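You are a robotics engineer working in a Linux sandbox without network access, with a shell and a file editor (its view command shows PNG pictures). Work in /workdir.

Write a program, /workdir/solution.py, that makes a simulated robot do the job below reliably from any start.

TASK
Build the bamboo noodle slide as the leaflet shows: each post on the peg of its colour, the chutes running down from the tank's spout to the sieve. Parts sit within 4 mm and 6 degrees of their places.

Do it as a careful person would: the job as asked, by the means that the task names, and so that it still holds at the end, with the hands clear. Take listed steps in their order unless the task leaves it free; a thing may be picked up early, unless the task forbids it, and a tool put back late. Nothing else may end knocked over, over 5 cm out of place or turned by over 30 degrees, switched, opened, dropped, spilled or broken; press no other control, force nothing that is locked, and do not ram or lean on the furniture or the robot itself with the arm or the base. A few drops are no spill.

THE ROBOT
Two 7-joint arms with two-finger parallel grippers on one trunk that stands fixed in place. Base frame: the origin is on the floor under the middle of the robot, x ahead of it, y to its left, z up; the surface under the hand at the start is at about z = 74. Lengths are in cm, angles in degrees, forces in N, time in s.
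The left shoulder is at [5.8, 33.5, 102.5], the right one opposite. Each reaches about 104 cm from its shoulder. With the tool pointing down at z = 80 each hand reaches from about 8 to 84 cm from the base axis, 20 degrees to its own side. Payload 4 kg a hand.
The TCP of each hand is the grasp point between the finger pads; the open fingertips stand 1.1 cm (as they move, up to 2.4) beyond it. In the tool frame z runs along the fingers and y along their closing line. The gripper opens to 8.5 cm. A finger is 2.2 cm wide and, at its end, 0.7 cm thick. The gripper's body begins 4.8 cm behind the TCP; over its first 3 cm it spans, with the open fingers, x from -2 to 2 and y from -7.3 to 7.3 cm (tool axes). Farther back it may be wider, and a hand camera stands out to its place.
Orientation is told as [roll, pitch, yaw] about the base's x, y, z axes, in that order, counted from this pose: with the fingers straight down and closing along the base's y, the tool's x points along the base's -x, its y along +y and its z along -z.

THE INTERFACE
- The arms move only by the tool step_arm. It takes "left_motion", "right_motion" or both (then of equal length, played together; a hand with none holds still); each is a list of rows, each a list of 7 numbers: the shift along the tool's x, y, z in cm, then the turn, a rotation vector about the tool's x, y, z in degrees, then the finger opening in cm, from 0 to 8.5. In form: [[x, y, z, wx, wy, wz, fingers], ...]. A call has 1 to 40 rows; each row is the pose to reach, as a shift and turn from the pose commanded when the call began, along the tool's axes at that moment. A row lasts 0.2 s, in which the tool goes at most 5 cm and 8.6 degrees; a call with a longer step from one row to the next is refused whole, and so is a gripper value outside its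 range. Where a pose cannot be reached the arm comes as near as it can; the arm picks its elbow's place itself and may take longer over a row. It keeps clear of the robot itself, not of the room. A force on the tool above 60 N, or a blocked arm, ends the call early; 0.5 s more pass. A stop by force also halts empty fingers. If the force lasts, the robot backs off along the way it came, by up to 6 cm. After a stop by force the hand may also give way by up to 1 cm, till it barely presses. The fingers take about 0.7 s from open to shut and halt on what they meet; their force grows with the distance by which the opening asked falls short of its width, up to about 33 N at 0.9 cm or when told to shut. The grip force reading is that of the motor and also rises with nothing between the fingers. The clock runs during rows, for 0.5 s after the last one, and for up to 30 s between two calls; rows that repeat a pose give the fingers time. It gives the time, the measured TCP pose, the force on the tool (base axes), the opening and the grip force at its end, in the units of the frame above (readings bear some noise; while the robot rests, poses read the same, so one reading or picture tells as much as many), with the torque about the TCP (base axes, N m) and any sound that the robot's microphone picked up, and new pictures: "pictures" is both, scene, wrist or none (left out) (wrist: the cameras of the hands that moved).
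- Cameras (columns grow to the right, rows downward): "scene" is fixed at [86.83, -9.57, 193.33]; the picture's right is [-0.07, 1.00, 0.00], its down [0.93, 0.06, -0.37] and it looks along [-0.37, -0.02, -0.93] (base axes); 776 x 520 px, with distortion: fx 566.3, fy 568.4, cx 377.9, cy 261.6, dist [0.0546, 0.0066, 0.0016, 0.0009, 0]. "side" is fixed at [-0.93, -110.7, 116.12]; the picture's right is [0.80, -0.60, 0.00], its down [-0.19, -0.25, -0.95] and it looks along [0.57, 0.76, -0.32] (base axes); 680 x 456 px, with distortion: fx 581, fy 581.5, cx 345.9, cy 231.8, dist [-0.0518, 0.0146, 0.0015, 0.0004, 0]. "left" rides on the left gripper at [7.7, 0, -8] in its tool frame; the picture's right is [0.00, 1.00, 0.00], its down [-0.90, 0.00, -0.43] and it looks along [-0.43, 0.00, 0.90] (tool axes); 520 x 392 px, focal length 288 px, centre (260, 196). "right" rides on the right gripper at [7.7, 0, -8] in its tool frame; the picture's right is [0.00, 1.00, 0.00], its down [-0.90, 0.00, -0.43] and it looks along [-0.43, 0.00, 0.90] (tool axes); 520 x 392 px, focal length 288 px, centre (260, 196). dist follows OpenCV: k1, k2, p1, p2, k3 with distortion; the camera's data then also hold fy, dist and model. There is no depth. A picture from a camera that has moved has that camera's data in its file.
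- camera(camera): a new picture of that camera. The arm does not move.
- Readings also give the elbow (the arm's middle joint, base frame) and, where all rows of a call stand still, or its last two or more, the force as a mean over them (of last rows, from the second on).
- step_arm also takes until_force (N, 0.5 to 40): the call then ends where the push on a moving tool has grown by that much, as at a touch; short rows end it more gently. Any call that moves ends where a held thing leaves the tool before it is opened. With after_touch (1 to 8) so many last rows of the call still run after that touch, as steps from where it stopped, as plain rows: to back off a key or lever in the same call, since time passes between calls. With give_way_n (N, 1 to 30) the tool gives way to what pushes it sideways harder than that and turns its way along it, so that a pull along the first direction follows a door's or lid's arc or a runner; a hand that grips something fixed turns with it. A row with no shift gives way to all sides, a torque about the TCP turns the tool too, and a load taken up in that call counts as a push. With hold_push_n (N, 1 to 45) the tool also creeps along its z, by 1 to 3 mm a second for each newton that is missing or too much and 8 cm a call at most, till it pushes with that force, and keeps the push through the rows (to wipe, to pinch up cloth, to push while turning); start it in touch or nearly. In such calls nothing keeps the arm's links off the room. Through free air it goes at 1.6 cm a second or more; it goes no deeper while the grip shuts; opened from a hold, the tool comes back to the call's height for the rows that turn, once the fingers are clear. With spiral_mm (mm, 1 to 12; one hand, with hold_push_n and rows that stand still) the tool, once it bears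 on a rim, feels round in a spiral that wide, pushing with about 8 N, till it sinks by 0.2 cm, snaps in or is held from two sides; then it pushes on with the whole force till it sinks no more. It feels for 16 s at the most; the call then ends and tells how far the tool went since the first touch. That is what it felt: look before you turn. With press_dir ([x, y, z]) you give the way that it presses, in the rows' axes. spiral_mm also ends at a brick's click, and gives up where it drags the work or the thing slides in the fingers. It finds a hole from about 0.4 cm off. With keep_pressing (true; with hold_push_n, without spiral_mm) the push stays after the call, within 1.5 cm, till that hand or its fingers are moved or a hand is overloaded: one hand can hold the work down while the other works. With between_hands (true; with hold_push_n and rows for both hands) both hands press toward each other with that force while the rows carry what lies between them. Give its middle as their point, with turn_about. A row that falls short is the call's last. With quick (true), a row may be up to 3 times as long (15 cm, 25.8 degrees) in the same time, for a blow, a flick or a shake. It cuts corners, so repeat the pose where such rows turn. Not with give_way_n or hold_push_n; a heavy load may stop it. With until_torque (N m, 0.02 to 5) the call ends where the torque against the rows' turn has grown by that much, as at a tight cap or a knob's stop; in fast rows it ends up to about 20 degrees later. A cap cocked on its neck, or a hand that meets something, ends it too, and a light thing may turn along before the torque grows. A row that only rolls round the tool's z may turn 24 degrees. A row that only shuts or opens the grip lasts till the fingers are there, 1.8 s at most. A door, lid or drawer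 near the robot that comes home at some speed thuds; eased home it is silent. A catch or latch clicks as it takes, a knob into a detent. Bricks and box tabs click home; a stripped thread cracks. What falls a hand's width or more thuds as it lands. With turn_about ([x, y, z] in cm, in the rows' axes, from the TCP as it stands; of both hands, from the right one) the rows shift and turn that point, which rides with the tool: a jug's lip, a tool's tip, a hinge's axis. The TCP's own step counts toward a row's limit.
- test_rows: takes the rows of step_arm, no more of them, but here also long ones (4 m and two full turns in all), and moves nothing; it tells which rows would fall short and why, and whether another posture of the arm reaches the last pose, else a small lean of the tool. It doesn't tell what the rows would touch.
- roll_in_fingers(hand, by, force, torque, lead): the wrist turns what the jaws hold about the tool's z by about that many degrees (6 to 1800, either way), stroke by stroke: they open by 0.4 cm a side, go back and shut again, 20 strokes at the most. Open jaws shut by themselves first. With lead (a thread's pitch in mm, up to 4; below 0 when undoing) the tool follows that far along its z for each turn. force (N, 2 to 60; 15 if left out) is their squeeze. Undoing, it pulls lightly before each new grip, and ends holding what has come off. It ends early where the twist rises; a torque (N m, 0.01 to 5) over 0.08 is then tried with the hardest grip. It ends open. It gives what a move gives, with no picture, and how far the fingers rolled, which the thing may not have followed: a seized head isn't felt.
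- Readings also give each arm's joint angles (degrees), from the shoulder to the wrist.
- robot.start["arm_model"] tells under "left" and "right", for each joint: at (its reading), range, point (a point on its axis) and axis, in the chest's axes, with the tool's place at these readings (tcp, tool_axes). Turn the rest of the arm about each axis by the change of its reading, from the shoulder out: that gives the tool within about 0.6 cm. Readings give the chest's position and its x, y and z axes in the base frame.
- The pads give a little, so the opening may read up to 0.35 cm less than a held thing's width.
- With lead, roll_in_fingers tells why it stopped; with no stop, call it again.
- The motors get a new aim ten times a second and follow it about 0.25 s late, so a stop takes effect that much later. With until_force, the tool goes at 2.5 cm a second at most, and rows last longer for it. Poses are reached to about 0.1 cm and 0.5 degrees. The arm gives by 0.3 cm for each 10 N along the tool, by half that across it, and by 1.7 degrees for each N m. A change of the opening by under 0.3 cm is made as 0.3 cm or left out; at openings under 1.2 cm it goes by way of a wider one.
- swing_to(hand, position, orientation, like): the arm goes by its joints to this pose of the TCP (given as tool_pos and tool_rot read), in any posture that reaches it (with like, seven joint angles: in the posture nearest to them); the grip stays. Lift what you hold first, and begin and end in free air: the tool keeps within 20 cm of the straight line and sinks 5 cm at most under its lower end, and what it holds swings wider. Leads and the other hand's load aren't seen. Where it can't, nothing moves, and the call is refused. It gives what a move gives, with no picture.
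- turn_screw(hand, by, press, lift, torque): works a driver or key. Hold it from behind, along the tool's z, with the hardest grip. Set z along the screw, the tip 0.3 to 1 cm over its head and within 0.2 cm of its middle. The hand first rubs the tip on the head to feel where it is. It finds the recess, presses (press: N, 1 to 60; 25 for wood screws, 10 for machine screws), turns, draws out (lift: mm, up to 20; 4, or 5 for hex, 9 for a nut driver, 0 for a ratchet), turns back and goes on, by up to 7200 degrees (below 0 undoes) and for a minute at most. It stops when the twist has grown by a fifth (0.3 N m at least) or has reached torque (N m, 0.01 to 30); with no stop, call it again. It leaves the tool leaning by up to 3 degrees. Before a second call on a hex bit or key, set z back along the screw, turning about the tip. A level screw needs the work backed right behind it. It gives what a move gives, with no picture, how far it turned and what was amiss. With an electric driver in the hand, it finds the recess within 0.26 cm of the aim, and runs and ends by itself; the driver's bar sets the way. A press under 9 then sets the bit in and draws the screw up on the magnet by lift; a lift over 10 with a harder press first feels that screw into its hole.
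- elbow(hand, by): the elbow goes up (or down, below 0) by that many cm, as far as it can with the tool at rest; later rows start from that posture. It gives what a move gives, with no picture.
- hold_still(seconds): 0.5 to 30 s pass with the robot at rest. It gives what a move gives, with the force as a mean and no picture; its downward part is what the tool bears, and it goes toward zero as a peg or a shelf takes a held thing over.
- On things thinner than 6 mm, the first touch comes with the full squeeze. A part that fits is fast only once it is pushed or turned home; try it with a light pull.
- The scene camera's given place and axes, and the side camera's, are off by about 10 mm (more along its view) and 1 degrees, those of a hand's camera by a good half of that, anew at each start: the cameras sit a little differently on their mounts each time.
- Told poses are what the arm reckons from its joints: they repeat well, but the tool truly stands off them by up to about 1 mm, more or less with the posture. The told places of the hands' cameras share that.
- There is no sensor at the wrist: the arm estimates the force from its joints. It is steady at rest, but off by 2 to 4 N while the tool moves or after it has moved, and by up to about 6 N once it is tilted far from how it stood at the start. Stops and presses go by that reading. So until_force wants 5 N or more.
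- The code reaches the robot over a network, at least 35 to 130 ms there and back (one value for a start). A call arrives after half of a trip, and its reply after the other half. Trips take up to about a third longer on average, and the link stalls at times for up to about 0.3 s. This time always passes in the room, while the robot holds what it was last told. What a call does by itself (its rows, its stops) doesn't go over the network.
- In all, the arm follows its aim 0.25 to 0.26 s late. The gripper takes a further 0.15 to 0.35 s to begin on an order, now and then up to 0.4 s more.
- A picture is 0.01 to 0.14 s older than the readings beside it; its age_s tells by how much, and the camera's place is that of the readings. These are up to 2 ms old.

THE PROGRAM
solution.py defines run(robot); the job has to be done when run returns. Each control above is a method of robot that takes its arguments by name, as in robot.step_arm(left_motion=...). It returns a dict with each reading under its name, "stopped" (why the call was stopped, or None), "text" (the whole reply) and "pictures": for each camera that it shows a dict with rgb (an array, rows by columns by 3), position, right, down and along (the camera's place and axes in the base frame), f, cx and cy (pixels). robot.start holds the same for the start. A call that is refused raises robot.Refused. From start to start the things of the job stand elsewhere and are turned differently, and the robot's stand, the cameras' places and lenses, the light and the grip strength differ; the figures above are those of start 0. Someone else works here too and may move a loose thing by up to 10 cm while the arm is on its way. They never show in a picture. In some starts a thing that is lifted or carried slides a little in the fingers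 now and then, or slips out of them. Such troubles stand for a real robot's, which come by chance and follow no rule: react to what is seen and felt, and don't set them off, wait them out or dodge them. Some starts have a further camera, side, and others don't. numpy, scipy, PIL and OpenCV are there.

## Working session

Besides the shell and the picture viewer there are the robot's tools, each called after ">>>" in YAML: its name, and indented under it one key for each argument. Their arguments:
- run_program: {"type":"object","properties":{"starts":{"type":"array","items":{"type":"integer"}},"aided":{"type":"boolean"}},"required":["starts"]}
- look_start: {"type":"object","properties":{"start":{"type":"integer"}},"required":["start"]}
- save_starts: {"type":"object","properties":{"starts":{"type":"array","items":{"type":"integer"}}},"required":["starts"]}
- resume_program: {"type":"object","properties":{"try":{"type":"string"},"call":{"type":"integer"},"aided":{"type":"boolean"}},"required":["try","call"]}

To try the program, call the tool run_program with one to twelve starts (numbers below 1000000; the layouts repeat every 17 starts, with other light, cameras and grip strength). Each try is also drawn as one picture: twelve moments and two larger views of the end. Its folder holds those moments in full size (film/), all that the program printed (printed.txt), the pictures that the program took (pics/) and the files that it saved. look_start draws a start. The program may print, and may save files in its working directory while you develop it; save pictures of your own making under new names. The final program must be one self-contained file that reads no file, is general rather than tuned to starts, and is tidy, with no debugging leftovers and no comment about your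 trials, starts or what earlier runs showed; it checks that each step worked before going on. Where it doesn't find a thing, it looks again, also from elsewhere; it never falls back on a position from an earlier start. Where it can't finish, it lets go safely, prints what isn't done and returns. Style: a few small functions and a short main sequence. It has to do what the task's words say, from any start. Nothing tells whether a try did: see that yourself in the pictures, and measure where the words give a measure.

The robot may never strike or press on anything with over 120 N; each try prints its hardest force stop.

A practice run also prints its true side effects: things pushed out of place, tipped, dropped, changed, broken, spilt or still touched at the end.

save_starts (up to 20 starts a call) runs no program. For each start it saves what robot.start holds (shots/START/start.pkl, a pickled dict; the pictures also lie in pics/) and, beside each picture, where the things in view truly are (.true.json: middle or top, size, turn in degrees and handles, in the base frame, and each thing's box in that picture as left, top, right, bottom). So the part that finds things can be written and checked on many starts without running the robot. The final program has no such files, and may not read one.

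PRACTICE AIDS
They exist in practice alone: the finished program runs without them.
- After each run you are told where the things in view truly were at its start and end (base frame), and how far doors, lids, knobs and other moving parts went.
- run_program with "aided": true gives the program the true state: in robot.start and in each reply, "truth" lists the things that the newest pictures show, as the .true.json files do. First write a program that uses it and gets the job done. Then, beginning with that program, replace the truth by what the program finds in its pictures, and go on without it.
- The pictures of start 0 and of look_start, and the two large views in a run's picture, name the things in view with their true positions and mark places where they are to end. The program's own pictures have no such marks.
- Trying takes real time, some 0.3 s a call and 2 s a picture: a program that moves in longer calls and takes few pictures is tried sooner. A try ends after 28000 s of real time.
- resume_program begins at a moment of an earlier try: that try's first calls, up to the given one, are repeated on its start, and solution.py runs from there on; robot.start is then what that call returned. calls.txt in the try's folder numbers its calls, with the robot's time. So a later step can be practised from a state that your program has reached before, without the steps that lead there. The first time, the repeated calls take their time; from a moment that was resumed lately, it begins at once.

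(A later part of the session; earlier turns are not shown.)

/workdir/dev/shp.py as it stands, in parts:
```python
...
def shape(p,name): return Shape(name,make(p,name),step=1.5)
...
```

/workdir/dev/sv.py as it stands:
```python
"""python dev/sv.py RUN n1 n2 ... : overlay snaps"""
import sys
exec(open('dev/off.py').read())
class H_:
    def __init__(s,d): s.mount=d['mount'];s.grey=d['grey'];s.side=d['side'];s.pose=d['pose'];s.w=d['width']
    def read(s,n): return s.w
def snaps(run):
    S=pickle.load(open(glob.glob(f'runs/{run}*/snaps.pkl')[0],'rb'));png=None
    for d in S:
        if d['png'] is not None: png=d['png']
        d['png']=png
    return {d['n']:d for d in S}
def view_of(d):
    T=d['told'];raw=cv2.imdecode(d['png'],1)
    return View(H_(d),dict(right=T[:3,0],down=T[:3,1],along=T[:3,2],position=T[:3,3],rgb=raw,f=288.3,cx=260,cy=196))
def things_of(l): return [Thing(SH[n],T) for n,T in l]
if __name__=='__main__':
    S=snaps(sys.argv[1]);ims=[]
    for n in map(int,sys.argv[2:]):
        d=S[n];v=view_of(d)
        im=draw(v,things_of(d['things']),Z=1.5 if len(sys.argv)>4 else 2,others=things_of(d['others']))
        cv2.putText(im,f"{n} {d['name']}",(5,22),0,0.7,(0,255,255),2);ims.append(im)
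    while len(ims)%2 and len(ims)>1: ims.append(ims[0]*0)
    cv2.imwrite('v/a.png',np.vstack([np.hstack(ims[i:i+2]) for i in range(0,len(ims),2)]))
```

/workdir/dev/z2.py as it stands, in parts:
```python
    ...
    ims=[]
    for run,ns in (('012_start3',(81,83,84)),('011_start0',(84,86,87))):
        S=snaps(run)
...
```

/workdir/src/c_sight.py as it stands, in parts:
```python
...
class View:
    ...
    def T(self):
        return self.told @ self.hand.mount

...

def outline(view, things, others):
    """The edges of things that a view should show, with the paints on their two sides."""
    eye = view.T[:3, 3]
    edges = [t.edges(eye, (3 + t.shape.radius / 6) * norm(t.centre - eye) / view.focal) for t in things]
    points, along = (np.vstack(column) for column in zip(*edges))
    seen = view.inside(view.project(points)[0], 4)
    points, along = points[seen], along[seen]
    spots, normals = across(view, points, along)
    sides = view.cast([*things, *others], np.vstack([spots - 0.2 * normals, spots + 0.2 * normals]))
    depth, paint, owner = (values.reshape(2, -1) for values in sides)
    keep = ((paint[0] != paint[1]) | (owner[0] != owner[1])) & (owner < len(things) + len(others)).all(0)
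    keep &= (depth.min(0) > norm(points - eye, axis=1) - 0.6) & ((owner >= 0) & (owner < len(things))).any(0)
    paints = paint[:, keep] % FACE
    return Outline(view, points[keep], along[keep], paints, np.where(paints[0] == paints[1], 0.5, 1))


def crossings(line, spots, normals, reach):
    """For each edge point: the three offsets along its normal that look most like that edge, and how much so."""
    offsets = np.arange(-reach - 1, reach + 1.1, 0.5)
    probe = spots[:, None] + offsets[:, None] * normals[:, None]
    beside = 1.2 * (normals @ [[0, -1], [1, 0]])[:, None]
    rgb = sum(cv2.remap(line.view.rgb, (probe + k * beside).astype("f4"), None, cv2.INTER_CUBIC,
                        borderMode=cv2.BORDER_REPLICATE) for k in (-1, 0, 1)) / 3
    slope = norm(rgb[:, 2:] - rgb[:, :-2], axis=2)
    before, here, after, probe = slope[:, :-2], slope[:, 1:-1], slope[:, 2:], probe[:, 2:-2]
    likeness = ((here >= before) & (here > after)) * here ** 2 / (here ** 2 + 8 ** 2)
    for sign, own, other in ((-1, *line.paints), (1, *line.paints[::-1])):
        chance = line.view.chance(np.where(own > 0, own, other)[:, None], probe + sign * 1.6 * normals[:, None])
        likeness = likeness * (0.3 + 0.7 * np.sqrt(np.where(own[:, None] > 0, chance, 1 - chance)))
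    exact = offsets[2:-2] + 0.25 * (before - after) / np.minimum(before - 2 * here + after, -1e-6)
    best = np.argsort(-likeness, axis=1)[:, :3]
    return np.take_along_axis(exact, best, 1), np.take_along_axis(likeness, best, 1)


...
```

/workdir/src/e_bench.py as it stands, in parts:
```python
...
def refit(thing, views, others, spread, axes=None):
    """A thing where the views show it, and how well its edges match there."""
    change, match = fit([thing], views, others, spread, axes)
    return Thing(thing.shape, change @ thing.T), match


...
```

View /workdir/v/a.png

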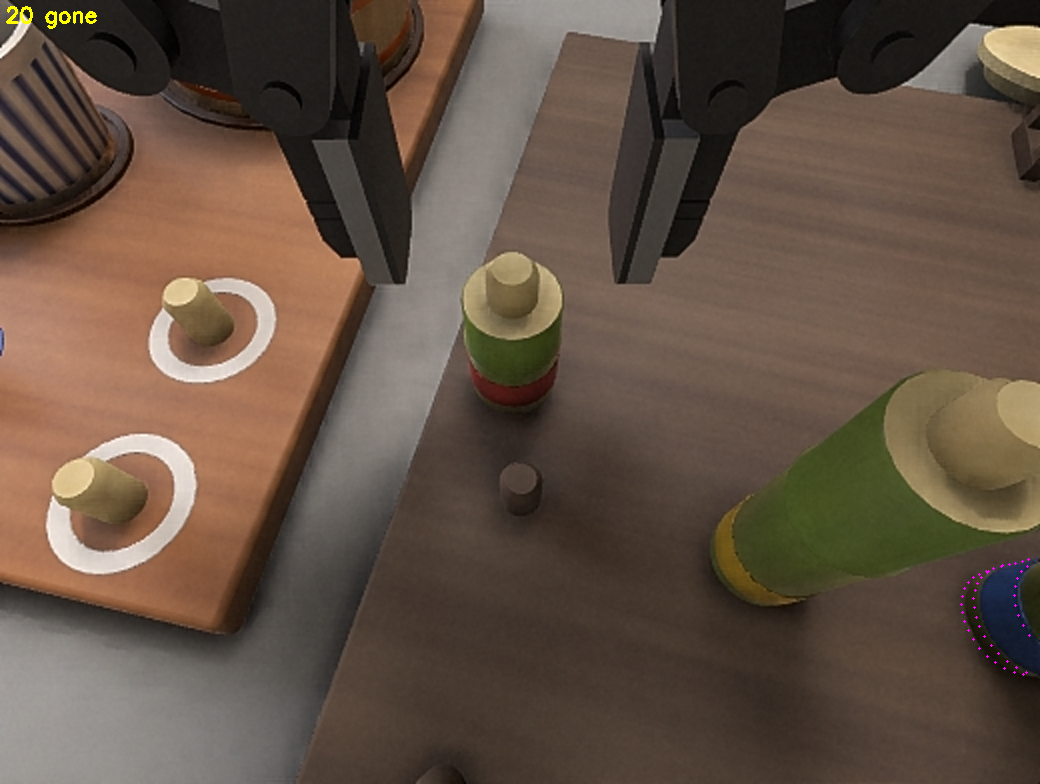

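```bash
cd /workdir; sed -n '/STEP 9/,/STEP 10/p' runs/012_start1/log.txt | grep -v -E "travel|site|support" | cut -c1-220 | tail -n +14; for s in 3 5 6; do sed -n '/STEP 9/,/STEP 10/p' runs/012_start$s/log.txt | grep -v -E "travel|site" | cut -c1-220 | head -12; done; python dev/sv.py 012_start1 53 55 57 61
```

```text
[186 402s] touch True 1.06 [ 0.  -1.4  2.9] [ 0.04 -0.01  1.06 -0.28 -0.16  0.03]
[187 403s] press 1.05 [-1.6 -1.7 12.9] [ 0.08 -0.01  1.05 -0.38 -0.15  0.02]
[187 403s] MISS (0.22, 0)
[190 407s] load #65 0.74 [-0.03 -0.01  0.01  0.12 -0.45 -0.12] 4.12 chute [ 50.31 -28.05  89.15] yaw 177.9 tilt 0.7 true [50.4, -27.9, 89.2] 178.0 9
[192 411s] touch True 1.04 [ 1.  -0.4  1.7] [ 0.04 -0.    1.04  0.02 -0.42 -0.32]
[193 413s] press 1.02 [ 0.1 -0.8 12.6] [ 0.07  0.02  1.02 -0.18 -0.51 -0.23]
[193 413s] MISS (0.22, 180)
[196 416s] load #69 0.75 [-0.    0.   -0.01  0.12 -0.44 -0.05] 4.12 chute [ 50.29 -28.05  89.13] yaw 178.0 tilt 0.3 true [50.4, -27.9, 89.2] 179.0 8
[198 421s] touch True 1.01 [ 0.7  0.4 -0.7] [ 0.08  0.09  1.01  0.06  0.22 -0.17]
[199 422s] press 0.97 [ 0.3  0.  12.5] [ 0.17  0.01  0.97 -0.15 -0.17  0.02]
[199 422s] MISS (0.22, 60)
[202 426s] load #73 0.74 [-0.   -0.05 -0.    0.16 -0.14  0.07] 4.03 chute [ 50.3  -27.98  89.13] yaw 177.8 tilt 0.6 true [50.4, -27.8, 89.3] 179.0 12
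[204 430s] touch True 1.03 [-1.1  2.2  1.3] [ 0.03  0.03  1.03 -0.08  0.07  0.02]
[205 432s] press 1.01 [-2.1  1.6 12.5] [ 0.06  0.03  1.01 -0.28  0.07  0.01]
[205 432s] MISS (0.22, 240)
[208 435s] load #77 0.74 [-0.    0.04 -0.02  0.16 -0.09 -0.05] 4.03 chute [ 50.3  -28.03  89.14] yaw 177.8 tilt 0.4 true [50.4, -27.8, 89.3] 179.0 12
[210 440s] touch True 0.99 [ 1.5 -1.1  0.1] [ 0.01  0.01  0.99 -0.23 -0.24  0.02]
[211 441s] press 1.0 [-1.8 -1.3 13. ] [ 0.22  0.02  1.   -0.23 -0.14  0.02]
[211 441s] MISS (0.22, 120)
[214 445s] load #81 0.75 [-0.   -0.04 -0.01  0.16 -0.13  0.02] 4.03 chute [ 50.27 -28.07  89.2 ] yaw 177.8 tilt 0.6 true [50.4, -27.9, 89.4] 179.0 12
[216 449s] touch True 1.0 [2.1 0.8 0.2] [ 0.09 -0.02  1.   -0.17 -0.02  0.08]
[217 450s] press 0.99 [ 1.   0.6 11.9] [ 0.11 -0.01  0.99 -0.37 -0.11  0.07]
[217 450s] MISS (0.22, 300)
[218 451s] TROUBLE 9 the chute does not go home
[220 460s] load #85 0.69 [ 0.    0.05  0.01  0.16 -0.18 -0.01] 4.03 chute [44.1   6.51 79.84] yaw -90.2 tilt 0.5 true [43.9, 6.6, 80.1] -89.0 12
[224 466s] plan 9 right 0.2 chute [44.03  6.49 77.27] yaw -89.7 tilt 0.0 [ 44.03   4.82  79.65   0.     0.   270.3 ] [ 48.62 -35.95  88.24  -0.02  -0.01 177.81] False
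[226 468s] measure #86 0.72 [-0.78  0.18 -0.   -0.   -0.    0.83] chute [43.24  6.68 77.27] yaw -88.9 tilt 0.0 true [43.2, 6.6, 77.2] -89.0 0
[228 472s] grasp None 4.15 4.16 43.1 [-0.02 -0.03  0.01 -0.   -0.   -0.26]
[231 479s] load #87 0.77 [-0.11 -0.01  0.03 -0.01 -0.23 -0.12] 4.15 chute [ 50.09 -27.94  89.11] yaw 177.8 tilt 0.6 true [50.1, -28.0, 89.1] 178.0 1
[233 484s] touch True 0.02 [ 0.2 -1.1  0. ] [ 0.04  0.04  0.02  0.21 -0.16  0.26]
[236 487s] placed #91 0.78 [ 0.06  0.06  0.   -0.   -0.    0.33] chute [ 50.34 -35.99  85.84] yaw 178.2 tilt 0.0 true [50.3, -36.0, 85.8] 178.0 0
[236 487s] STEP 10
[165 388s] STEP 9
[165 388s] plan 9 right 2.9 chute [ 52.79 -54.18  77.27] yaw 89.1 tilt 0.0 [ 52.81 -52.51  79.65  -0.     0.    89.15] [ 48.46 -33.99  88.24   0.01  -0.01 179.82] False
[167 392s] measure #41 0.6 [-0.13 -0.06  0.    0.   -0.   -0.24] chute [ 52.66 -54.24  77.27] yaw 88.9 tilt 0.0 true [52.6, -54.3, 77.2] 89.0 0
[169 396s] grasp None 4.17 4.16 26.0 [-0.01  0.01  0.03  0.01  0.3   0.01]
[172 403s] load #42 0.75 [ 0.05  0.01  0.03 -0.01  0.1   0.16] 4.17 chute [ 50.35 -25.99  89.17] yaw 179.3 tilt 0.1 true [50.4, -26.0, 89.2] 179.0 0
[172 403s] support #44 0.42 [ 0.01 -0.   -0.    0.   -0.    0.  ] yellow post [ 55.58 -34.03  79.94] yaw 180.0 tilt 0.0 true [55.6, -34.1, 80.0] -90.0 0
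[172 403s] support #45 0.38 [-0.03  0.01 -0.    0.    0.    0.  ] yellow post [ 44.5  -33.99  79.94] yaw -120.0 tilt 0.0 true [44.6, -34.0, 80.0] 24.0 0
[174 408s] touch True 0.03 [-0.3  0.5  0.8] [-0.05  0.01  0.03  0.19 -0.19  0.05]
[177 411s] placed #46 0.75 [ 0.04  0.04  0.03 -0.   -0.02  0.1 ] chute [ 50.14 -33.97  85.86] yaw 179.9 tilt 0.0 true [50.1, -34.0, 85.8] 180.0 0
[177 411s] STEP 10
[222 501s] STEP 9
[222 501s] plan 9 right 2.7 chute [ 51.66 -55.82  77.27] yaw 90.6 tilt 0.0 [ 51.64 -54.15  79.65   0.     0.    90.57] [ 46.76 -34.78  88.29  -0.     0.01 177.09] False
[225 514s] measure #77 0.68 [ 0.07 -0.02 -0.   -0.   -0.    0.1 ] chute [ 51.72 -55.85  77.27] yaw 90.7 tilt 0.0 true [51.8, -55.8, 77.2] 91.0 0
[227 518s] grasp None 4.17 4.16 28.8 [-0.01  0.03 -0.14 -0.    0.1   0.07]
[230 524s] load #78 0.73 [-0.06  0.05 -0.07 -0.02 -0.28  0.02] 4.17 chute [ 48.35 -26.9   89.22] yaw 176.7 tilt 0.5 true [48.4, -26.8, 89.1] 177.0 0
[230 524s] support #80 0.42 [ 0.02 -0.08 -0.    0.01  0.    0.  ] yellow post [ 53.49 -35.25  80.01] yaw 176.0 tilt 0.0 true [53.6, -35.2, 80.0] 71.0 0
[230 524s] support #81 0.39 [-0.1   0.06  0.    0.   -0.    0.  ] yellow post [ 42.48 -34.47  80.04] yaw -109.0 tilt 0.0 true [42.6, -34.4, 80.0] 103.0 0
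[232 529s] touch True 0.04 [ 0.   1.  -0.8] [ 0.04 -0.04  0.04  0.18 -0.04 -0.2 ]
[235 532s] placed #82 0.79 [-0.06 -0.    0.02  0.01  0.01 -0.12] chute [ 48.   -34.87  85.92] yaw 175.8 tilt 0.0 true [48.1, -34.8, 85.8] 176.0 0
[235 532s] STEP 10
[245 595s] STEP 9
[245 595s] plan 9 right 2.8 chute [ 53.66 -55.    77.27] yaw 91.8 tilt 0.0 [ 53.6  -53.32  79.65   0.     0.    91.82] [ 45.08 -34.33  88.27  -0.04   0.   177.99] False
[248 608s] measure #70 0.67 [ 0.01  0.02  0.   -0.   -0.    0.03] chute [ 53.67 -54.98  77.27] yaw 91.8 tilt 0.0 true [53.7, -54.8, 77.2] 92.0 0
[250 612s] grasp None 4.15 4.16 28.2 [-0.1   0.06 -0.05  0.09  0.3   0.04]
[253 619s] load #71 0.66 [-0.1   0.01 -0.08 -0.   -0.21  0.21] 4.15 chute [ 46.61 -26.45  89.28] yaw 177.9 tilt 0.4 true [46.6, -26.4, 89.2] 178.0 0
[253 619s] support #73 0.37 [ 0.02 -0.04 -0.    0.   -0.    0.  ] yellow post [ 52.15 -34.63  80.  ] yaw 178.2 tilt 0.0 true [52.2, -34.5, 80.0] -92.0 0
[253 619s] support #74 0.38 [-0.06 -0.05  0.   -0.   -0.    0.  ] yellow post [ 41.08 -34.26  80.02] yaw 118.2 tilt 0.0 true [41.2, -34.1, 80.0] -146.0 0
[255 624s] touch True 0.05 [ 1.  -0.4  0.5] [-0.01  0.    0.05  0.24  0.    0.25]
[258 627s] placed #75 0.73 [-0.01  0.02  0.01  0.    0.01  0.35] chute [ 46.68 -34.42  85.91] yaw 178.4 tilt 0.0 true [46.7, -34.3, 85.8] 178.0 0
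[258 627s] STEP 10
```

View /workdir/v/a.png

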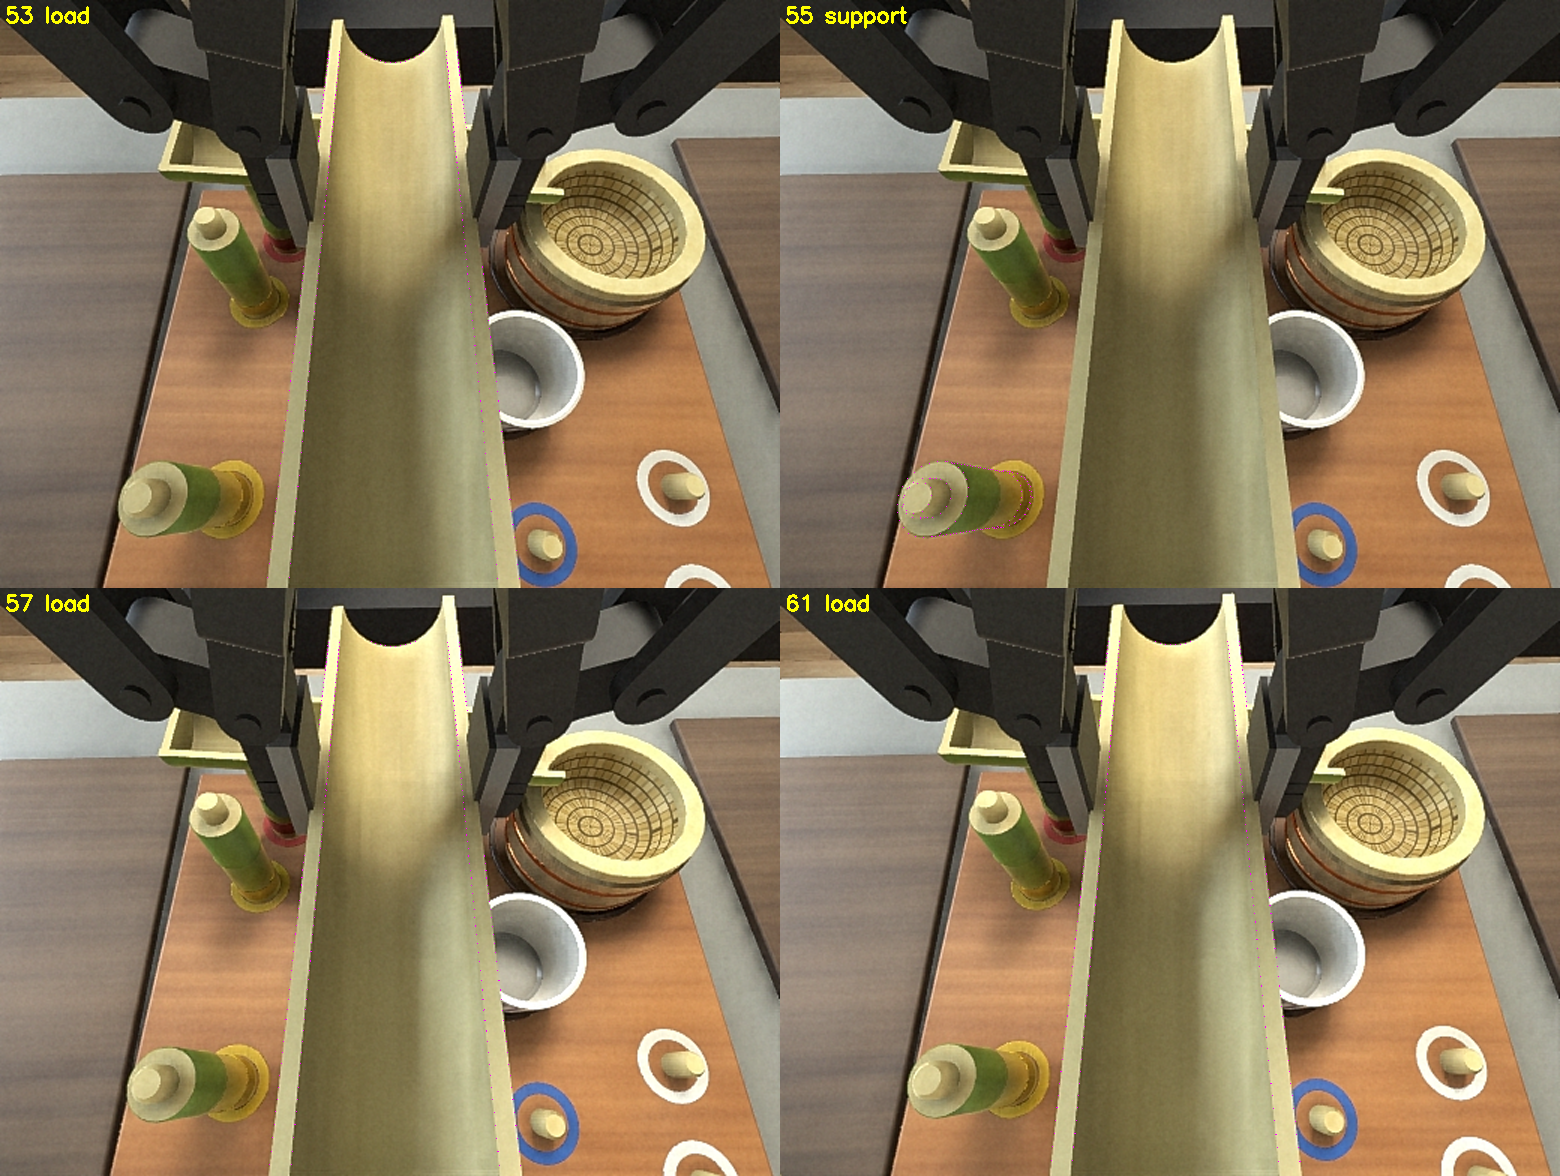

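```bash
cd /workdir; export OMP_NUM_THREADS=1 OPENBLAS_NUM_THREADS=1; cat > dev/t11.py <<'EOF'
import sys
sys.argv=sys.argv[:1]
exec(open('dev/sv.py').read().split("if __name__")[0])
def tr_near(d,t):
    tr=d['truth'];tr=tr['things'] if isinstance(tr,dict) else tr
    b=min(tr,key=lambda x:norm(np.array(x['centre'])-t.centre));return b
src=open('src/c_sight.py').read()
o_src=src[src.index('def outline'):src.index('def crossings')]
for dens in ('(3 + t.shape.radius / 6)','1.5'):
  exec(o_src.replace('(3 + t.shape.radius / 6)',dens))
  print('density',dens)
  for run in ['012_start1','012_start3','012_start5','012_start6','012_start4']:
    S=snaps(run);out=[]
    for n,d in S.items():
        if d['name']=='load' and d['things'][0][0]=='chute':
            v=view_of(d);t=things_of(d['things'])[0];b=tr_near(d,t)
            t2,m=refit(t,[v],things_of(d['others']),(0.1,0.15,0.08,4,1.2,0.6),d['pose'])
            t2,m=refit(t2,[v],things_of(d['others']),(0.1,0.15,0.08,2,1.2,0.6),d['pose'])
            roll=np.degrees(np.arcsin(t2.T[2,1]))
            end='open' if (inv(d['pose'])@t2.T)[0,0]<0 else 'shut'
            out.append(f"{n}{end[0]}:{b['tilt']}/{roll:.1f}")
    print(run,*out)
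EOF
python dev/t11.py; grep " load " runs/012_start1/log.txt | cut -c1-200 | head -40
```

```text
density (3 + t.shape.radius / 6)
012_start1 35o:0/0.2 39o:1/-0.4 43o:4/-0.7 47o:1/-0.9 53o:3/-1.9 57o:6/-4.1 61o:6/-4.4 65o:9/-6.4 69o:8/-6.0 73o:12/-9.0 77o:12/-8.8 81o:12/-8.9 85o:12/-9.1 87o:1/0.6 109o:0/-0.5
012_start3 36o:0/0.3 42o:0/0.3 64o:0/-1.3
012_start5 35o:0/-0.0 39o:1/-1.1 43o:6/-3.0 47o:10/-9.6 51o:12/-11.2 55o:15/-12.4 59o:14/-11.9 63o:15/-11.4 65o:14/-12.0 68o:0/0.0 70o:0/0.2 72o:0/0.6 78o:0/0.6 100o:0/-0.1
012_start6 43s:0/0.7 47s:3/-1.5 51s:11/-7.3 55s:13/-8.6 59s:14/-8.9 65o:0/0.1 71o:0/-0.1 101o:1/-1.3
012_start4 38o:0/-0.3 42o:1/0.9 46o:8/5.5 50o:14/10.2 52o:13/9.5 55s:0/-0.1 57s:0/0.2 59o:0/-0.1 61o:0/-0.2 63s:5/-2.8 65s:4/-2.7 67o:0/0.3 69o:0/0.1 71s:0/-0.4 73s:0/-0.2 75s:0/0.7 77s:0/0.1
density 1.5
012_start1 35o:0/0.2 39o:1/-0.5 43o:4/-0.7 47o:1/-1.2 53o:3/-2.1 57o:6/-4.9 61o:6/-5.0 65o:9/-7.8 69o:8/-7.3 73o:12/-10.7 77o:12/-10.4 81o:12/-10.6 85o:12/-10.8 87o:1/0.4 109o:0/-0.5
012_start3 36o:0/0.4 42o:0/0.6 64o:0/-1.4
012_start5 35o:0/-0.1 39o:1/-1.2 43o:6/-3.2 47o:10/-10.5 51o:12/-12.2 55o:15/-13.6 59o:14/-13.1 63o:15/-13.3 65o:14/-13.8 68o:0/0.1 70o:0/0.0 72o:0/0.6 78o:0/0.6 100o:0/-0.5
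012_start6 43s:0/0.8 47s:3/-1.9 51s:11/-9.3 55s:13/-11.2 59s:14/-11.9 65o:0/0.3 71o:0/0.0 101o:1/-1.5
012_start4 38o:0/-0.2 42o:1/1.0 46o:8/6.8 50o:14/12.3 52o:13/11.7 55s:0/0.1 57s:0/0.1 59o:0/-0.1 61o:0/-0.3 63s:5/-3.8 65s:4/-3.8 67o:0/0.4 69o:0/0.0 71s:0/-0.3 73s:0/-0.3 75s:0/0.8 77s:0/0.2
[44 131s] load #2 0.54 [ 0.01 -0.02 -0.06  0.35 -0.1   0.04] 0.56 tub [ 43.04 -15.7   80.13] yaw -179.2 tilt 0.3 
[56 150s] load #6 0.49 [-0.05 -0.04  0.01 -0.19 -0.08  0.  ] 5.55 cup [ 51.14 -20.85  80.42] yaw -178.9 tilt 0.1 
[68 174s] load #10 0.52 [ 0.04 -0.06 -0.03  0.03  0.01 -0.03] 5.36 cup [ 50.24 -28.8   80.45] yaw 135.9 tilt 0.3 true [50.3, -28.8, 80.5] 137.0 0
[80 196s] load #14 0.68 [-0.04 -0.03 -0.04  0.23 -0.15 -0.1 ] 1.08 sieve [42.84 -8.74 83.66] yaw -179.1 tilt 0.2 
[92 219s] load #19 0.46 [-0.05 -0.06  0.02 -0.    0.31 -0.  ] 2.36 red post [ 41.51 -33.86  82.14] yaw 165.7 tilt 0.5 true [41.6, -33.9, 82.2] 98.0 0
[105 248s] load #23 0.47 [-0.01  0.11 -0.02  0.1   0.29  0.  ] 2.39 red post [ 41.36 -22.97  82.17] yaw -179.0 tilt 0.3 true [41.4, -23.0, 82.2] -89.0 0
[118 280s] load #27 0.33 [-0.01 -0.13 -0.01 -0.21  0.19 -0.  ] 2.36 yellow post [ 57.   -35.13  84.07] yaw -179.3 tilt 0.4 true [57.1, -35.2, 84.1] 20.0 0
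[130 302s] load #31 0.35 [-0.05 -0.04  0.01 -0.1   0.29 -0.  ] 2.39 yellow post [ 46.14 -35.28  84.18] yaw 135.9 tilt 0.5 true [46.2, -35.3, 84.2] -134.0 1
[142 325s] load #35 0.81 [-0.04 -0.04  0.02 -0.01 -0.09  0.07] 4.15 chute [ 49.53 -28.41  85.15] yaw 90.4 tilt 0.1 true [49.6, -28.4, 85.2] 90.0 0
[148 335s] load #39 0.8 [-0.03 -0.03  0.01  0.   -0.22 -0.53] 4.15 chute [ 49.51 -28.49  85.3 ] yaw 91.4 tilt 0.4 true [49.5, -28.5, 85.3] 91.0 1
[154 346s] load #43 0.81 [-0.04  0.01 -0.12  0.02  4.08  0.16] 4.15 chute [ 49.12 -28.78  85.47] yaw 89.5 tilt 3.8 true [49.2, -28.8, 85.5] 90.0 4
[160 356s] load #47 0.78 [-0.03 -0.    0.02  0.02  0.04 -0.15] 4.15 chute [ 49.07 -28.62  85.32] yaw 89.7 tilt 0.1 true [49.1, -28.7, 85.3] 90.0 1
[172 378s] load #53 0.77 [-0.05 -0.08 -0.06  0.04 -1.24 -0.19] 4.15 chute [ 50.25 -27.84  89.1 ] yaw 178.5 tilt 0.8 true [50.3, -27.8, 89.1] 179.0 3
[178 388s] load #57 0.75 [-0.04  0.01 -0.08  0.08 -0.49 -0.01] 4.12 chute [ 50.25 -28.05  89.17] yaw 177.8 tilt 0.5 true [50.3, -28.0, 89.2] 178.0 6
[184 397s] load #61 0.74 [-0.01 -0.04 -0.    0.08 -0.29  0.03] 4.12 chute [ 50.29 -27.97  89.17] yaw 177.9 tilt 0.4 true [50.4, -27.9, 89.2] 178.0 6
[190 407s] load #65 0.74 [-0.03 -0.01  0.01  0.12 -0.45 -0.12] 4.12 chute [ 50.31 -28.05  89.15] yaw 177.9 tilt 0.7 true [50.4, -27.9, 89.2] 178.0 9
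[196 416s] load #69 0.75 [-0.    0.   -0.01  0.12 -0.44 -0.05] 4.12 chute [ 50.29 -28.05  89.13] yaw 178.0 tilt 0.3 true [50.4, -27.9, 89.2] 179.0 8
[202 426s] load #73 0.74 [-0.   -0.05 -0.    0.16 -0.14  0.07] 4.03 chute [ 50.3  -27.98  89.13] yaw 177.8 tilt 0.6 true [50.4, -27.8, 89.3] 179.0 12
[208 435s] load #77 0.74 [-0.    0.04 -0.02  0.16 -0.09 -0.05] 4.03 chute [ 50.3  -28.03  89.14] yaw 177.8 tilt 0.4 true [50.4, -27.8, 89.3] 179.0 12
[214 445s] load #81 0.75 [-0.   -0.04 -0.01  0.16 -0.13  0.02] 4.03 chute [ 50.27 -28.07  89.2 ] yaw 177.8 tilt 0.6 true [50.4, -27.9, 89.4] 179.0 12
[220 460s] load #85 0.69 [ 0.    0.05  0.01  0.16 -0.18 -0.01] 4.03 chute [44.1   6.51 79.84] yaw -90.2 tilt 0.5 true [43.9, 6.6, 80.1] -89.0 12
[231 479s] load #87 0.77 [-0.11 -0.01  0.03 -0.01 -0.23 -0.12] 4.15 chute [ 50.09 -27.94  89.11] yaw 177.8 tilt 0.6 true [50.1, -28.0, 89.1] 178.0 1
[243 500s] load #93 0.3 [ 0.   -0.06 -0.02 -0.25 -0.06 -0.  ] 2.33 blue post [ 58.02 -20.77  86.07] yaw 178.1 tilt 0.6 true [58.1, -20.8, 86.1] -92.0 1
[255 526s] load #97 0.28 [ 0.02 -0.   -0.02  0.18 -0.03 -0.19] 2.33 blue post [ 57.78 -31.72  86.05] yaw -16.9 tilt 0.4 true [57.8, -31.7, 86.1] 73.0 0
[267 547s] load #101 0.38 [-0.06 -0.05  0.03 -0.08  0.22 -0.09] 2.33 white post [ 60.85 -13.57  87.62] yaw 178.1 tilt 0.4 true [60.9, -13.6, 87.7] -92.0 0
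[279 570s] load #105 0.37 [ 0.12 -0.03  0.07 -0.02 -0.18  0.02] 2.33 white post [ 55.57 -13.59  87.46] yaw 163.0 tilt 0.3 true [55.6, -13.6, 87.4] -107.0 0
[291 592s] load #109 0.7 [-0.01  0.    0.02  0.01 -0.11  0.08] 4.15 chute [ 65.95 -26.29  92.86] yaw -91.7 tilt 0.2 true [66.0, -26.4, 92.9] -92.0 0
[305 626s] load #115 0.57 [-0.01  0.02 -0.01  0.94  0.38 -2.26] 5.67 tank [58.15 -7.9  97.79] yaw -89.3 tilt 0.6 true [58.2, -7.9, 97.8] -88.0 0
[318 657s] load #121 0.67 [ 0.01 -0.02  0.06  0.    0.12  0.  ] 1.8 lid [ 56.    -9.72 102.09] yaw 178.5 tilt 0.2 true [56.1, -9.8, 102.2] -91.0 0
[332 690s] load #126 0.64 [-0.13  0.04 -0.05 -0.   -0.19 -0.18] 1.15 spout [ 64.83 -17.39  95.37] yaw -112.9 tilt 89.9 true [64.9, -17.5, 95.5] -91.0 55
```

```bash
cd /workdir; grep -h -B1 "\] press" runs/01[012]*/log.txt | grep -v '^--' | awk '{printf "%s %s %s %s | ", $3,$4,$5,""; if ($3=="press") print ""}' | sort | uniq -c | sort -k5 -n | head -70; echo; grep -h "\] touch" runs/012*/log.txt | awk '{print $4, $5}' | sort -k2 -n | awk '{printf "%s ", $2}'; echo; sed -n '/STEP 4/,/STEP 6/p' runs/012_start6/log.txt | cut -c1-200 | grep -v -E "site"
```

```text
      1 touch False -0.15  | press None -0.16  | 
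      1 touch False -0.18  | press None -0.17  | 
      1 touch False -0.52  | press None -1.25  | 
      1 touch True -0.01  | press None -0.01  | 
      1 touch True -0.02  | press None -0.05  | 
      1 touch True -0.04  | press None -0.05  | 
      1 touch True -0.05  | press None -0.05  | 
      1 touch True -0.15  | press None -0.15  | 
      1 touch True 0.05  | press None 0.05  | 
      1 touch True 0.08  | press None 0.07  | 
      1 touch True 0.09  | press None 0.08  | 
      1 touch True 0.13  | press None 0.12  | 
      1 touch True 0.18  | press 0.17 [-0.7  | 
      1 touch True 0.19  | press 0.18 [-2.6  | 
      1 touch True 0.2  | press None 0.18  | 
      1 touch True 0.22  | press None 0.1  | 
      1 touch True 0.24  | press 0.22 [  | 
      1 touch True 0.25  | press 0.24 [-0.9  | 
      1 touch True 0.26  | press None 0.26  | 
      1 touch True 0.43  | press None -0.03  | 
      1 touch True 0.61  | press 0.41 [  | 
      1 touch True 0.84  | press 0.36 [-3.6  | 
      1 touch True 0.95  | press 0.46 [-2.7  | 
      1 touch True 0.99  | press 0.96 [-3.3  | 
      1 touch True 0.99  | press 1.0 [-1.8  | 
      1 touch True 1.0  | press 0.99 [  | 
      1 touch True 1.01  | press 0.97 [  | 
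      1 touch True 1.01  | press 0.98 [-1.6  | 
      1 touch True 1.03  | press 1.01 [-2.1  | 
      1 touch True 1.04  | press 0.83 [-2.2  | 
      1 touch True 1.04  | press 1.02 [  | 
      1 touch True 1.05  | press 1.04 [  | 
      1 touch True 1.06  | press 1.05 [-1.6  | 
      1 touch True 1.06  | press 1.06 [-0.5  | 
      1 touch True 1.08  | press 1.06 [  | 
      1 touch True 1.08  | press 1.07 [-1.2  | 
      1 touch True 1.09  | press 0.92 [  | 
      1 touch True 1.11  | press 0.73 [-0.1  | 
      1 touch True 1.11  | press 1.09 [-0.5  | 
      1 touch True 1.13  | press 1.11 [-1.2  | 
      1 touch True 1.13  | press None 0.1  | 
      1 touch True 1.14  | press 1.11 [-2.  | 
      1 touch True 1.15  | press 1.14 [-1.3  | 
      1 touch True 1.16  | press 1.06 [-1.2  | 
      1 touch True 1.18  | press None 0.89  | 
      1 touch True 1.19  | press None 1.17  | 
      1 touch True 1.21  | press None 0.99  | 
      1 touch True 1.25  | press None 1.24  | 
      1 touch True 1.26  | press None 1.24  | 
      1 touch True 1.27  | press None 1.27  | 
      1 touch True 1.29  | press 0.91 [-0.4  | 
      1 touch True 1.29  | press None 1.28  | 
      1 touch True 1.31  | press 0.99 [-0.2  | 
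      1 touch True 1.31  | press None 0.43  | 
      1 touch True 1.31  | press None 1.31  | 
      1 touch True 1.35  | press None 1.35  | 
      1 touch True 1.37  | press None 1.37  | 
      1 touch True 1.57  | press 1.02 [-0.8  | 
      1 touch True 1.71  | press 0.51 [-0.4  | 
      1 touch True 1.73  | press 1.72 [-1.7  | 
      1 touch True 1.73  | press 1.73 [-1.7  | 
      1 touch True 1.74  | press 1.73 [  | 
      1 touch True 1.75  | press 1.76 [-3.1  | 
      1 touch True 1.75  | press None 1.74  | 
      1 touch stopped in  | press None -0.03  | 
      1 touch stopped in  | press None -0.04  | 
      1 touch stopped in  | press None -0.05  | 
      1 touch stopped in  | press None -0.09  | 
      1 touch stopped in  | press None -0.12  | 
      1 touch stopped in  | press None 0.0  | 

-0.25 -0.17 -0.17 -0.16 -0.15 -0.14 -0.11 -0.11 -0.09 -0.08 -0.06 -0.06 -0.06 -0.05 -0.05 -0.05 -0.04 -0.04 -0.04 -0.04 -0.03 -0.03 -0.03 -0.03 -0.03 -0.01 -0.01 -0.01 -0.01 -0.01 -0.01 0.0 0.01 0.01 0.02 0.02 0.02 0.02 0.02 0.02 0.02 0.02 0.02 0.03 0.03 0.03 0.03 0.03 0.03 0.03 0.03 0.04 0.04 0.04 0.04 0.04 0.05 0.05 0.05 0.05 0.05 0.05 0.06 0.07 0.07 0.07 0.07 0.08 0.09 0.1 0.11 0.11 0.11 0.11 0.12 0.12 0.13 0.13 0.13 0.14 0.14 0.14 0.18 0.19 0.24 0.25 0.61 0.84 0.95 0.99 0.99 1.0 1.01 1.01 1.03 1.04 1.04 1.05 1.06 1.06 1.08 1.08 1.09 1.11 1.11 1.13 1.14 1.15 1.16 1.29 1.31 1.57 1.71 1.73 1.73 1.74 1.75 
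[101 257s] STEP 4
[101 257s] plan 4 right 2.4 red post [47.52 -2.82 77.3 ] yaw -180.0 tilt 0.0 [ 47.68  -2.72  78.09  -7.51  12.98 210.05] [ 37.62 -32.54  78.92   0.05  15.   179.68] False
[102 261s] travel right [48.69 -2.14 82.44] None [-0.08  0.01  0.1  -0.15 -0.32  0.13] [ 23.7  55.5 -24.1  66.4  17.1  76.8 -16.9]
[103 261s] measure #19 0.52 [-0.12 -0.04  0.    0.   -0.   -0.  ] red post [47.4  -2.85 77.3 ] yaw -180.0 tilt 0.0 true [47.5, -2.7, 77.3] 106.0 0
[105 266s] grasp None 2.33 2.38 27.8 [ 0.02 -0.08  0.01  0.2   0.23  0.17]
[107 271s] travel right [ 37.64 -32.46  83.01] None [-0.05  0.06  0.05 -0.04 -0.3  -0.37] [-12.6  32.8 -18.6 113.3  11.6  51.3 -13.2]
[108 271s] load #20 0.48 [-0.08  0.05 -0.22 -0.05  2.21  0.05] 2.33 red post [ 37.49 -32.65  82.41] yaw 150.0 tilt 1.9 true [37.7, -32.5, 82.5] 73.0 2
[110 275s] touch True 1.74 [1.3 0.  1. ] [-0.03  0.06  1.74 -0.02 -0.01 -0.21]
[111 276s] press 1.73 [ 0.1 -0.1 11.3] [-0.    0.05  1.73 -0.02  0.09 -0.21]
[111 276s] MISS (0, 0)
[113 279s] travel right [ 37.68 -32.38  82.77] None [-0.01 -0.02 -0.04  0.02  0.11  0.21] [-12.   34.1 -18.1 111.7  10.9  53.3 -13.2]
[114 279s] load #22 0.49 [ 0.05 -0.03 -0.06 -0.1  -0.11  0.12] 2.33 red post [ 37.54 -32.46  82.3 ] yaw 149.4 tilt 0.2 true [37.7, -32.4, 82.3] 72.0 0
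[116 284s] touch True 0.01 [-1.5 -0.8  1.3] [-0.08 -0.02  0.01  0.13  0.2   0.12]
[119 287s] placed #24 0.45 [-0.02 -0.01 -0.01 -0.   -0.    0.  ] red post [ 37.41 -32.5   78.1 ] yaw 149.7 tilt 0.0 true [37.5, -32.4, 78.1] 73.0 0
[119 287s] STEP 5
[119 287s] plan 5 right -0.4 tank [39.52 21.81 78.53] yaw -3.6 tilt 8.5 [ 38.49  22.25  81.42  -4.21 -19.44 372.85] [ 39.23   0.69  81.72 -10.   -17.32 330.  ] True
[120 314s] travel right [37.   22.57 85.65] None [-0.16 -0.01  0.23  0.33 -0.18  0.21] [ 51.4  60.6 -46.4  62.   60.7  79.2  94.4]
[122 316s] measure #25 0.5 [-0.02  0.01  0.02 -0.29 -0.11 -0.43] tank [39.5  21.83 78.55] yaw -4.0 tilt 8.8 true [39.5, 21.9, 78.5] -4.0 8
[124 320s] grasp None 5.81 5.78 27.2 [-0.08 -0.02  0.01  0.    0.23 -0.18]
[126 325s] travel right [39.3   0.66 84.22] None [0.14 0.05 0.07 0.28 0.02 0.15] [ 59.9  36.    2.2 101.9  27.4  45.2  71.9]
[127 325s] load #26 0.53 [-0.15 -0.06 -0.06 -0.25  0.19  0.09] 5.81 tank [39.94 -0.16 81.34] yaw -45.1 tilt 0.1 true [39.9, -0.1, 81.3] -45.0 0
[131 331s] plan 5 left 16.4 red post [32.98 22.32 75.28] yaw -91.7 tilt 94.1 [ 33.02  23.92  76.66 -49.09   1.3  268.5 ] [ 36.18 -22.23  79.6   22.28 -39.07 209.74] False
[132 338s] travel right [ 42. -62. 108.] None [-0.11  0.11  0.13 -0.1   0.1  -0.2 ] [ -7.7  25.5  51.2  75.7 -19.7  87.8  57. ]
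[133 345s] travel left [33.11 27.32 79.61] None [ 0.01 -0.06  0.08 -0.01  0.01 -0.11] [ -9.8  51.   31.7 130.  -63.3  71.9  10.1]
[135 347s] measure #27 0.31 [ 0.03 -0.19 -0.23  4.1  -0.13 -0.32] red post [33.02 22.13 75.22] yaw -92.0 tilt 90.0 true [33.0, 22.4, 75.2] -2.0 90
[137 351s] grasp None 2.35 2.38 28.0 [ 0.02  0.04  0.03  0.1  -0.07  0.15]
[139 358s] travel left [ 36.2  -22.2   83.66] None [ 0.05 -1.57 -6.04  3.68 -0.65 -0.95] [  91.9   59.8   31.4   56.4   15.3   77.2 -109.2]
[139 358s] TROUBLE 5 the left hand was stopped on its way
[140 365s] travel left [42.02 13.47 81.26] None [ 0.2  -0.09 -0.05 -0.2  -0.15 -0.03] [-44.9  67.4 -66.1 122.4  39.5  20.6  54.5]
[142 369s] load #28 0.41 [ 0.19 -0.06  0.1  -0.08 -0.91 -0.37] 2.35 red post [41.94 11.9  79.89] yaw -89.7 tilt 1.2 true [41.9, 12.1, 80.1] -169.0 2
[146 376s] plan 5 left 3.6 red post [41.96 11.93 77.3 ] yaw -90.0 tilt 0.0 [ 41.83  11.8   78.09  10.61 -10.6  225.02] [ 37.38 -21.65  78.9   12.92  -7.56 239.73] False
[147 383s] travel left [41.   10.97 82.44] None [ 0.01 -0.06  0.04 -0.28  0.28  0.12] [ 85.8  49.1  67.5 114.8 -43.7  45.4 -42.3]
[149 386s] measure #29 0.3 [-0.01  0.15  0.   -0.   -0.    0.  ] red post [41.94 12.08 77.3 ] yaw -90.0 tilt 0.0 true [41.9, 12.1, 77.3] -169.0 0
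[151 390s] grasp None 2.35 2.38 28.1 [ 0.03  0.06 -0.05 -0.21 -0.2   0.14]
[153 396s] travel left [ 37.37 -21.71  83.04] None [-0.06 -0.01 -0.15  0.32  0.02  0.06] [  68.4   62.1    7.9   44.5    5.2   81.9 -124.8]
[154 396s] load #30 0.28 [-0.11  0.1  -0.    0.07  0.33  0.08] 2.35 red post [ 37.57 -21.62  82.32] yaw -75.4 tilt 0.1 true [37.6, -21.5, 82.5] -155.0 0
[156 401s] touch True -0.11 [-0.1 -1.  -0.2] [-0.   -0.04 -0.11  0.01 -0.11 -0.13]
[159 404s] placed #32 0.34 [-0.    0.   -0.03 -0.01 -0.01  0.  ] red post [ 37.59 -21.45  78.11] yaw -75.3 tilt 0.0 true [37.5, -21.4, 78.1] -155.0 0
[159 404s] STEP 6
```

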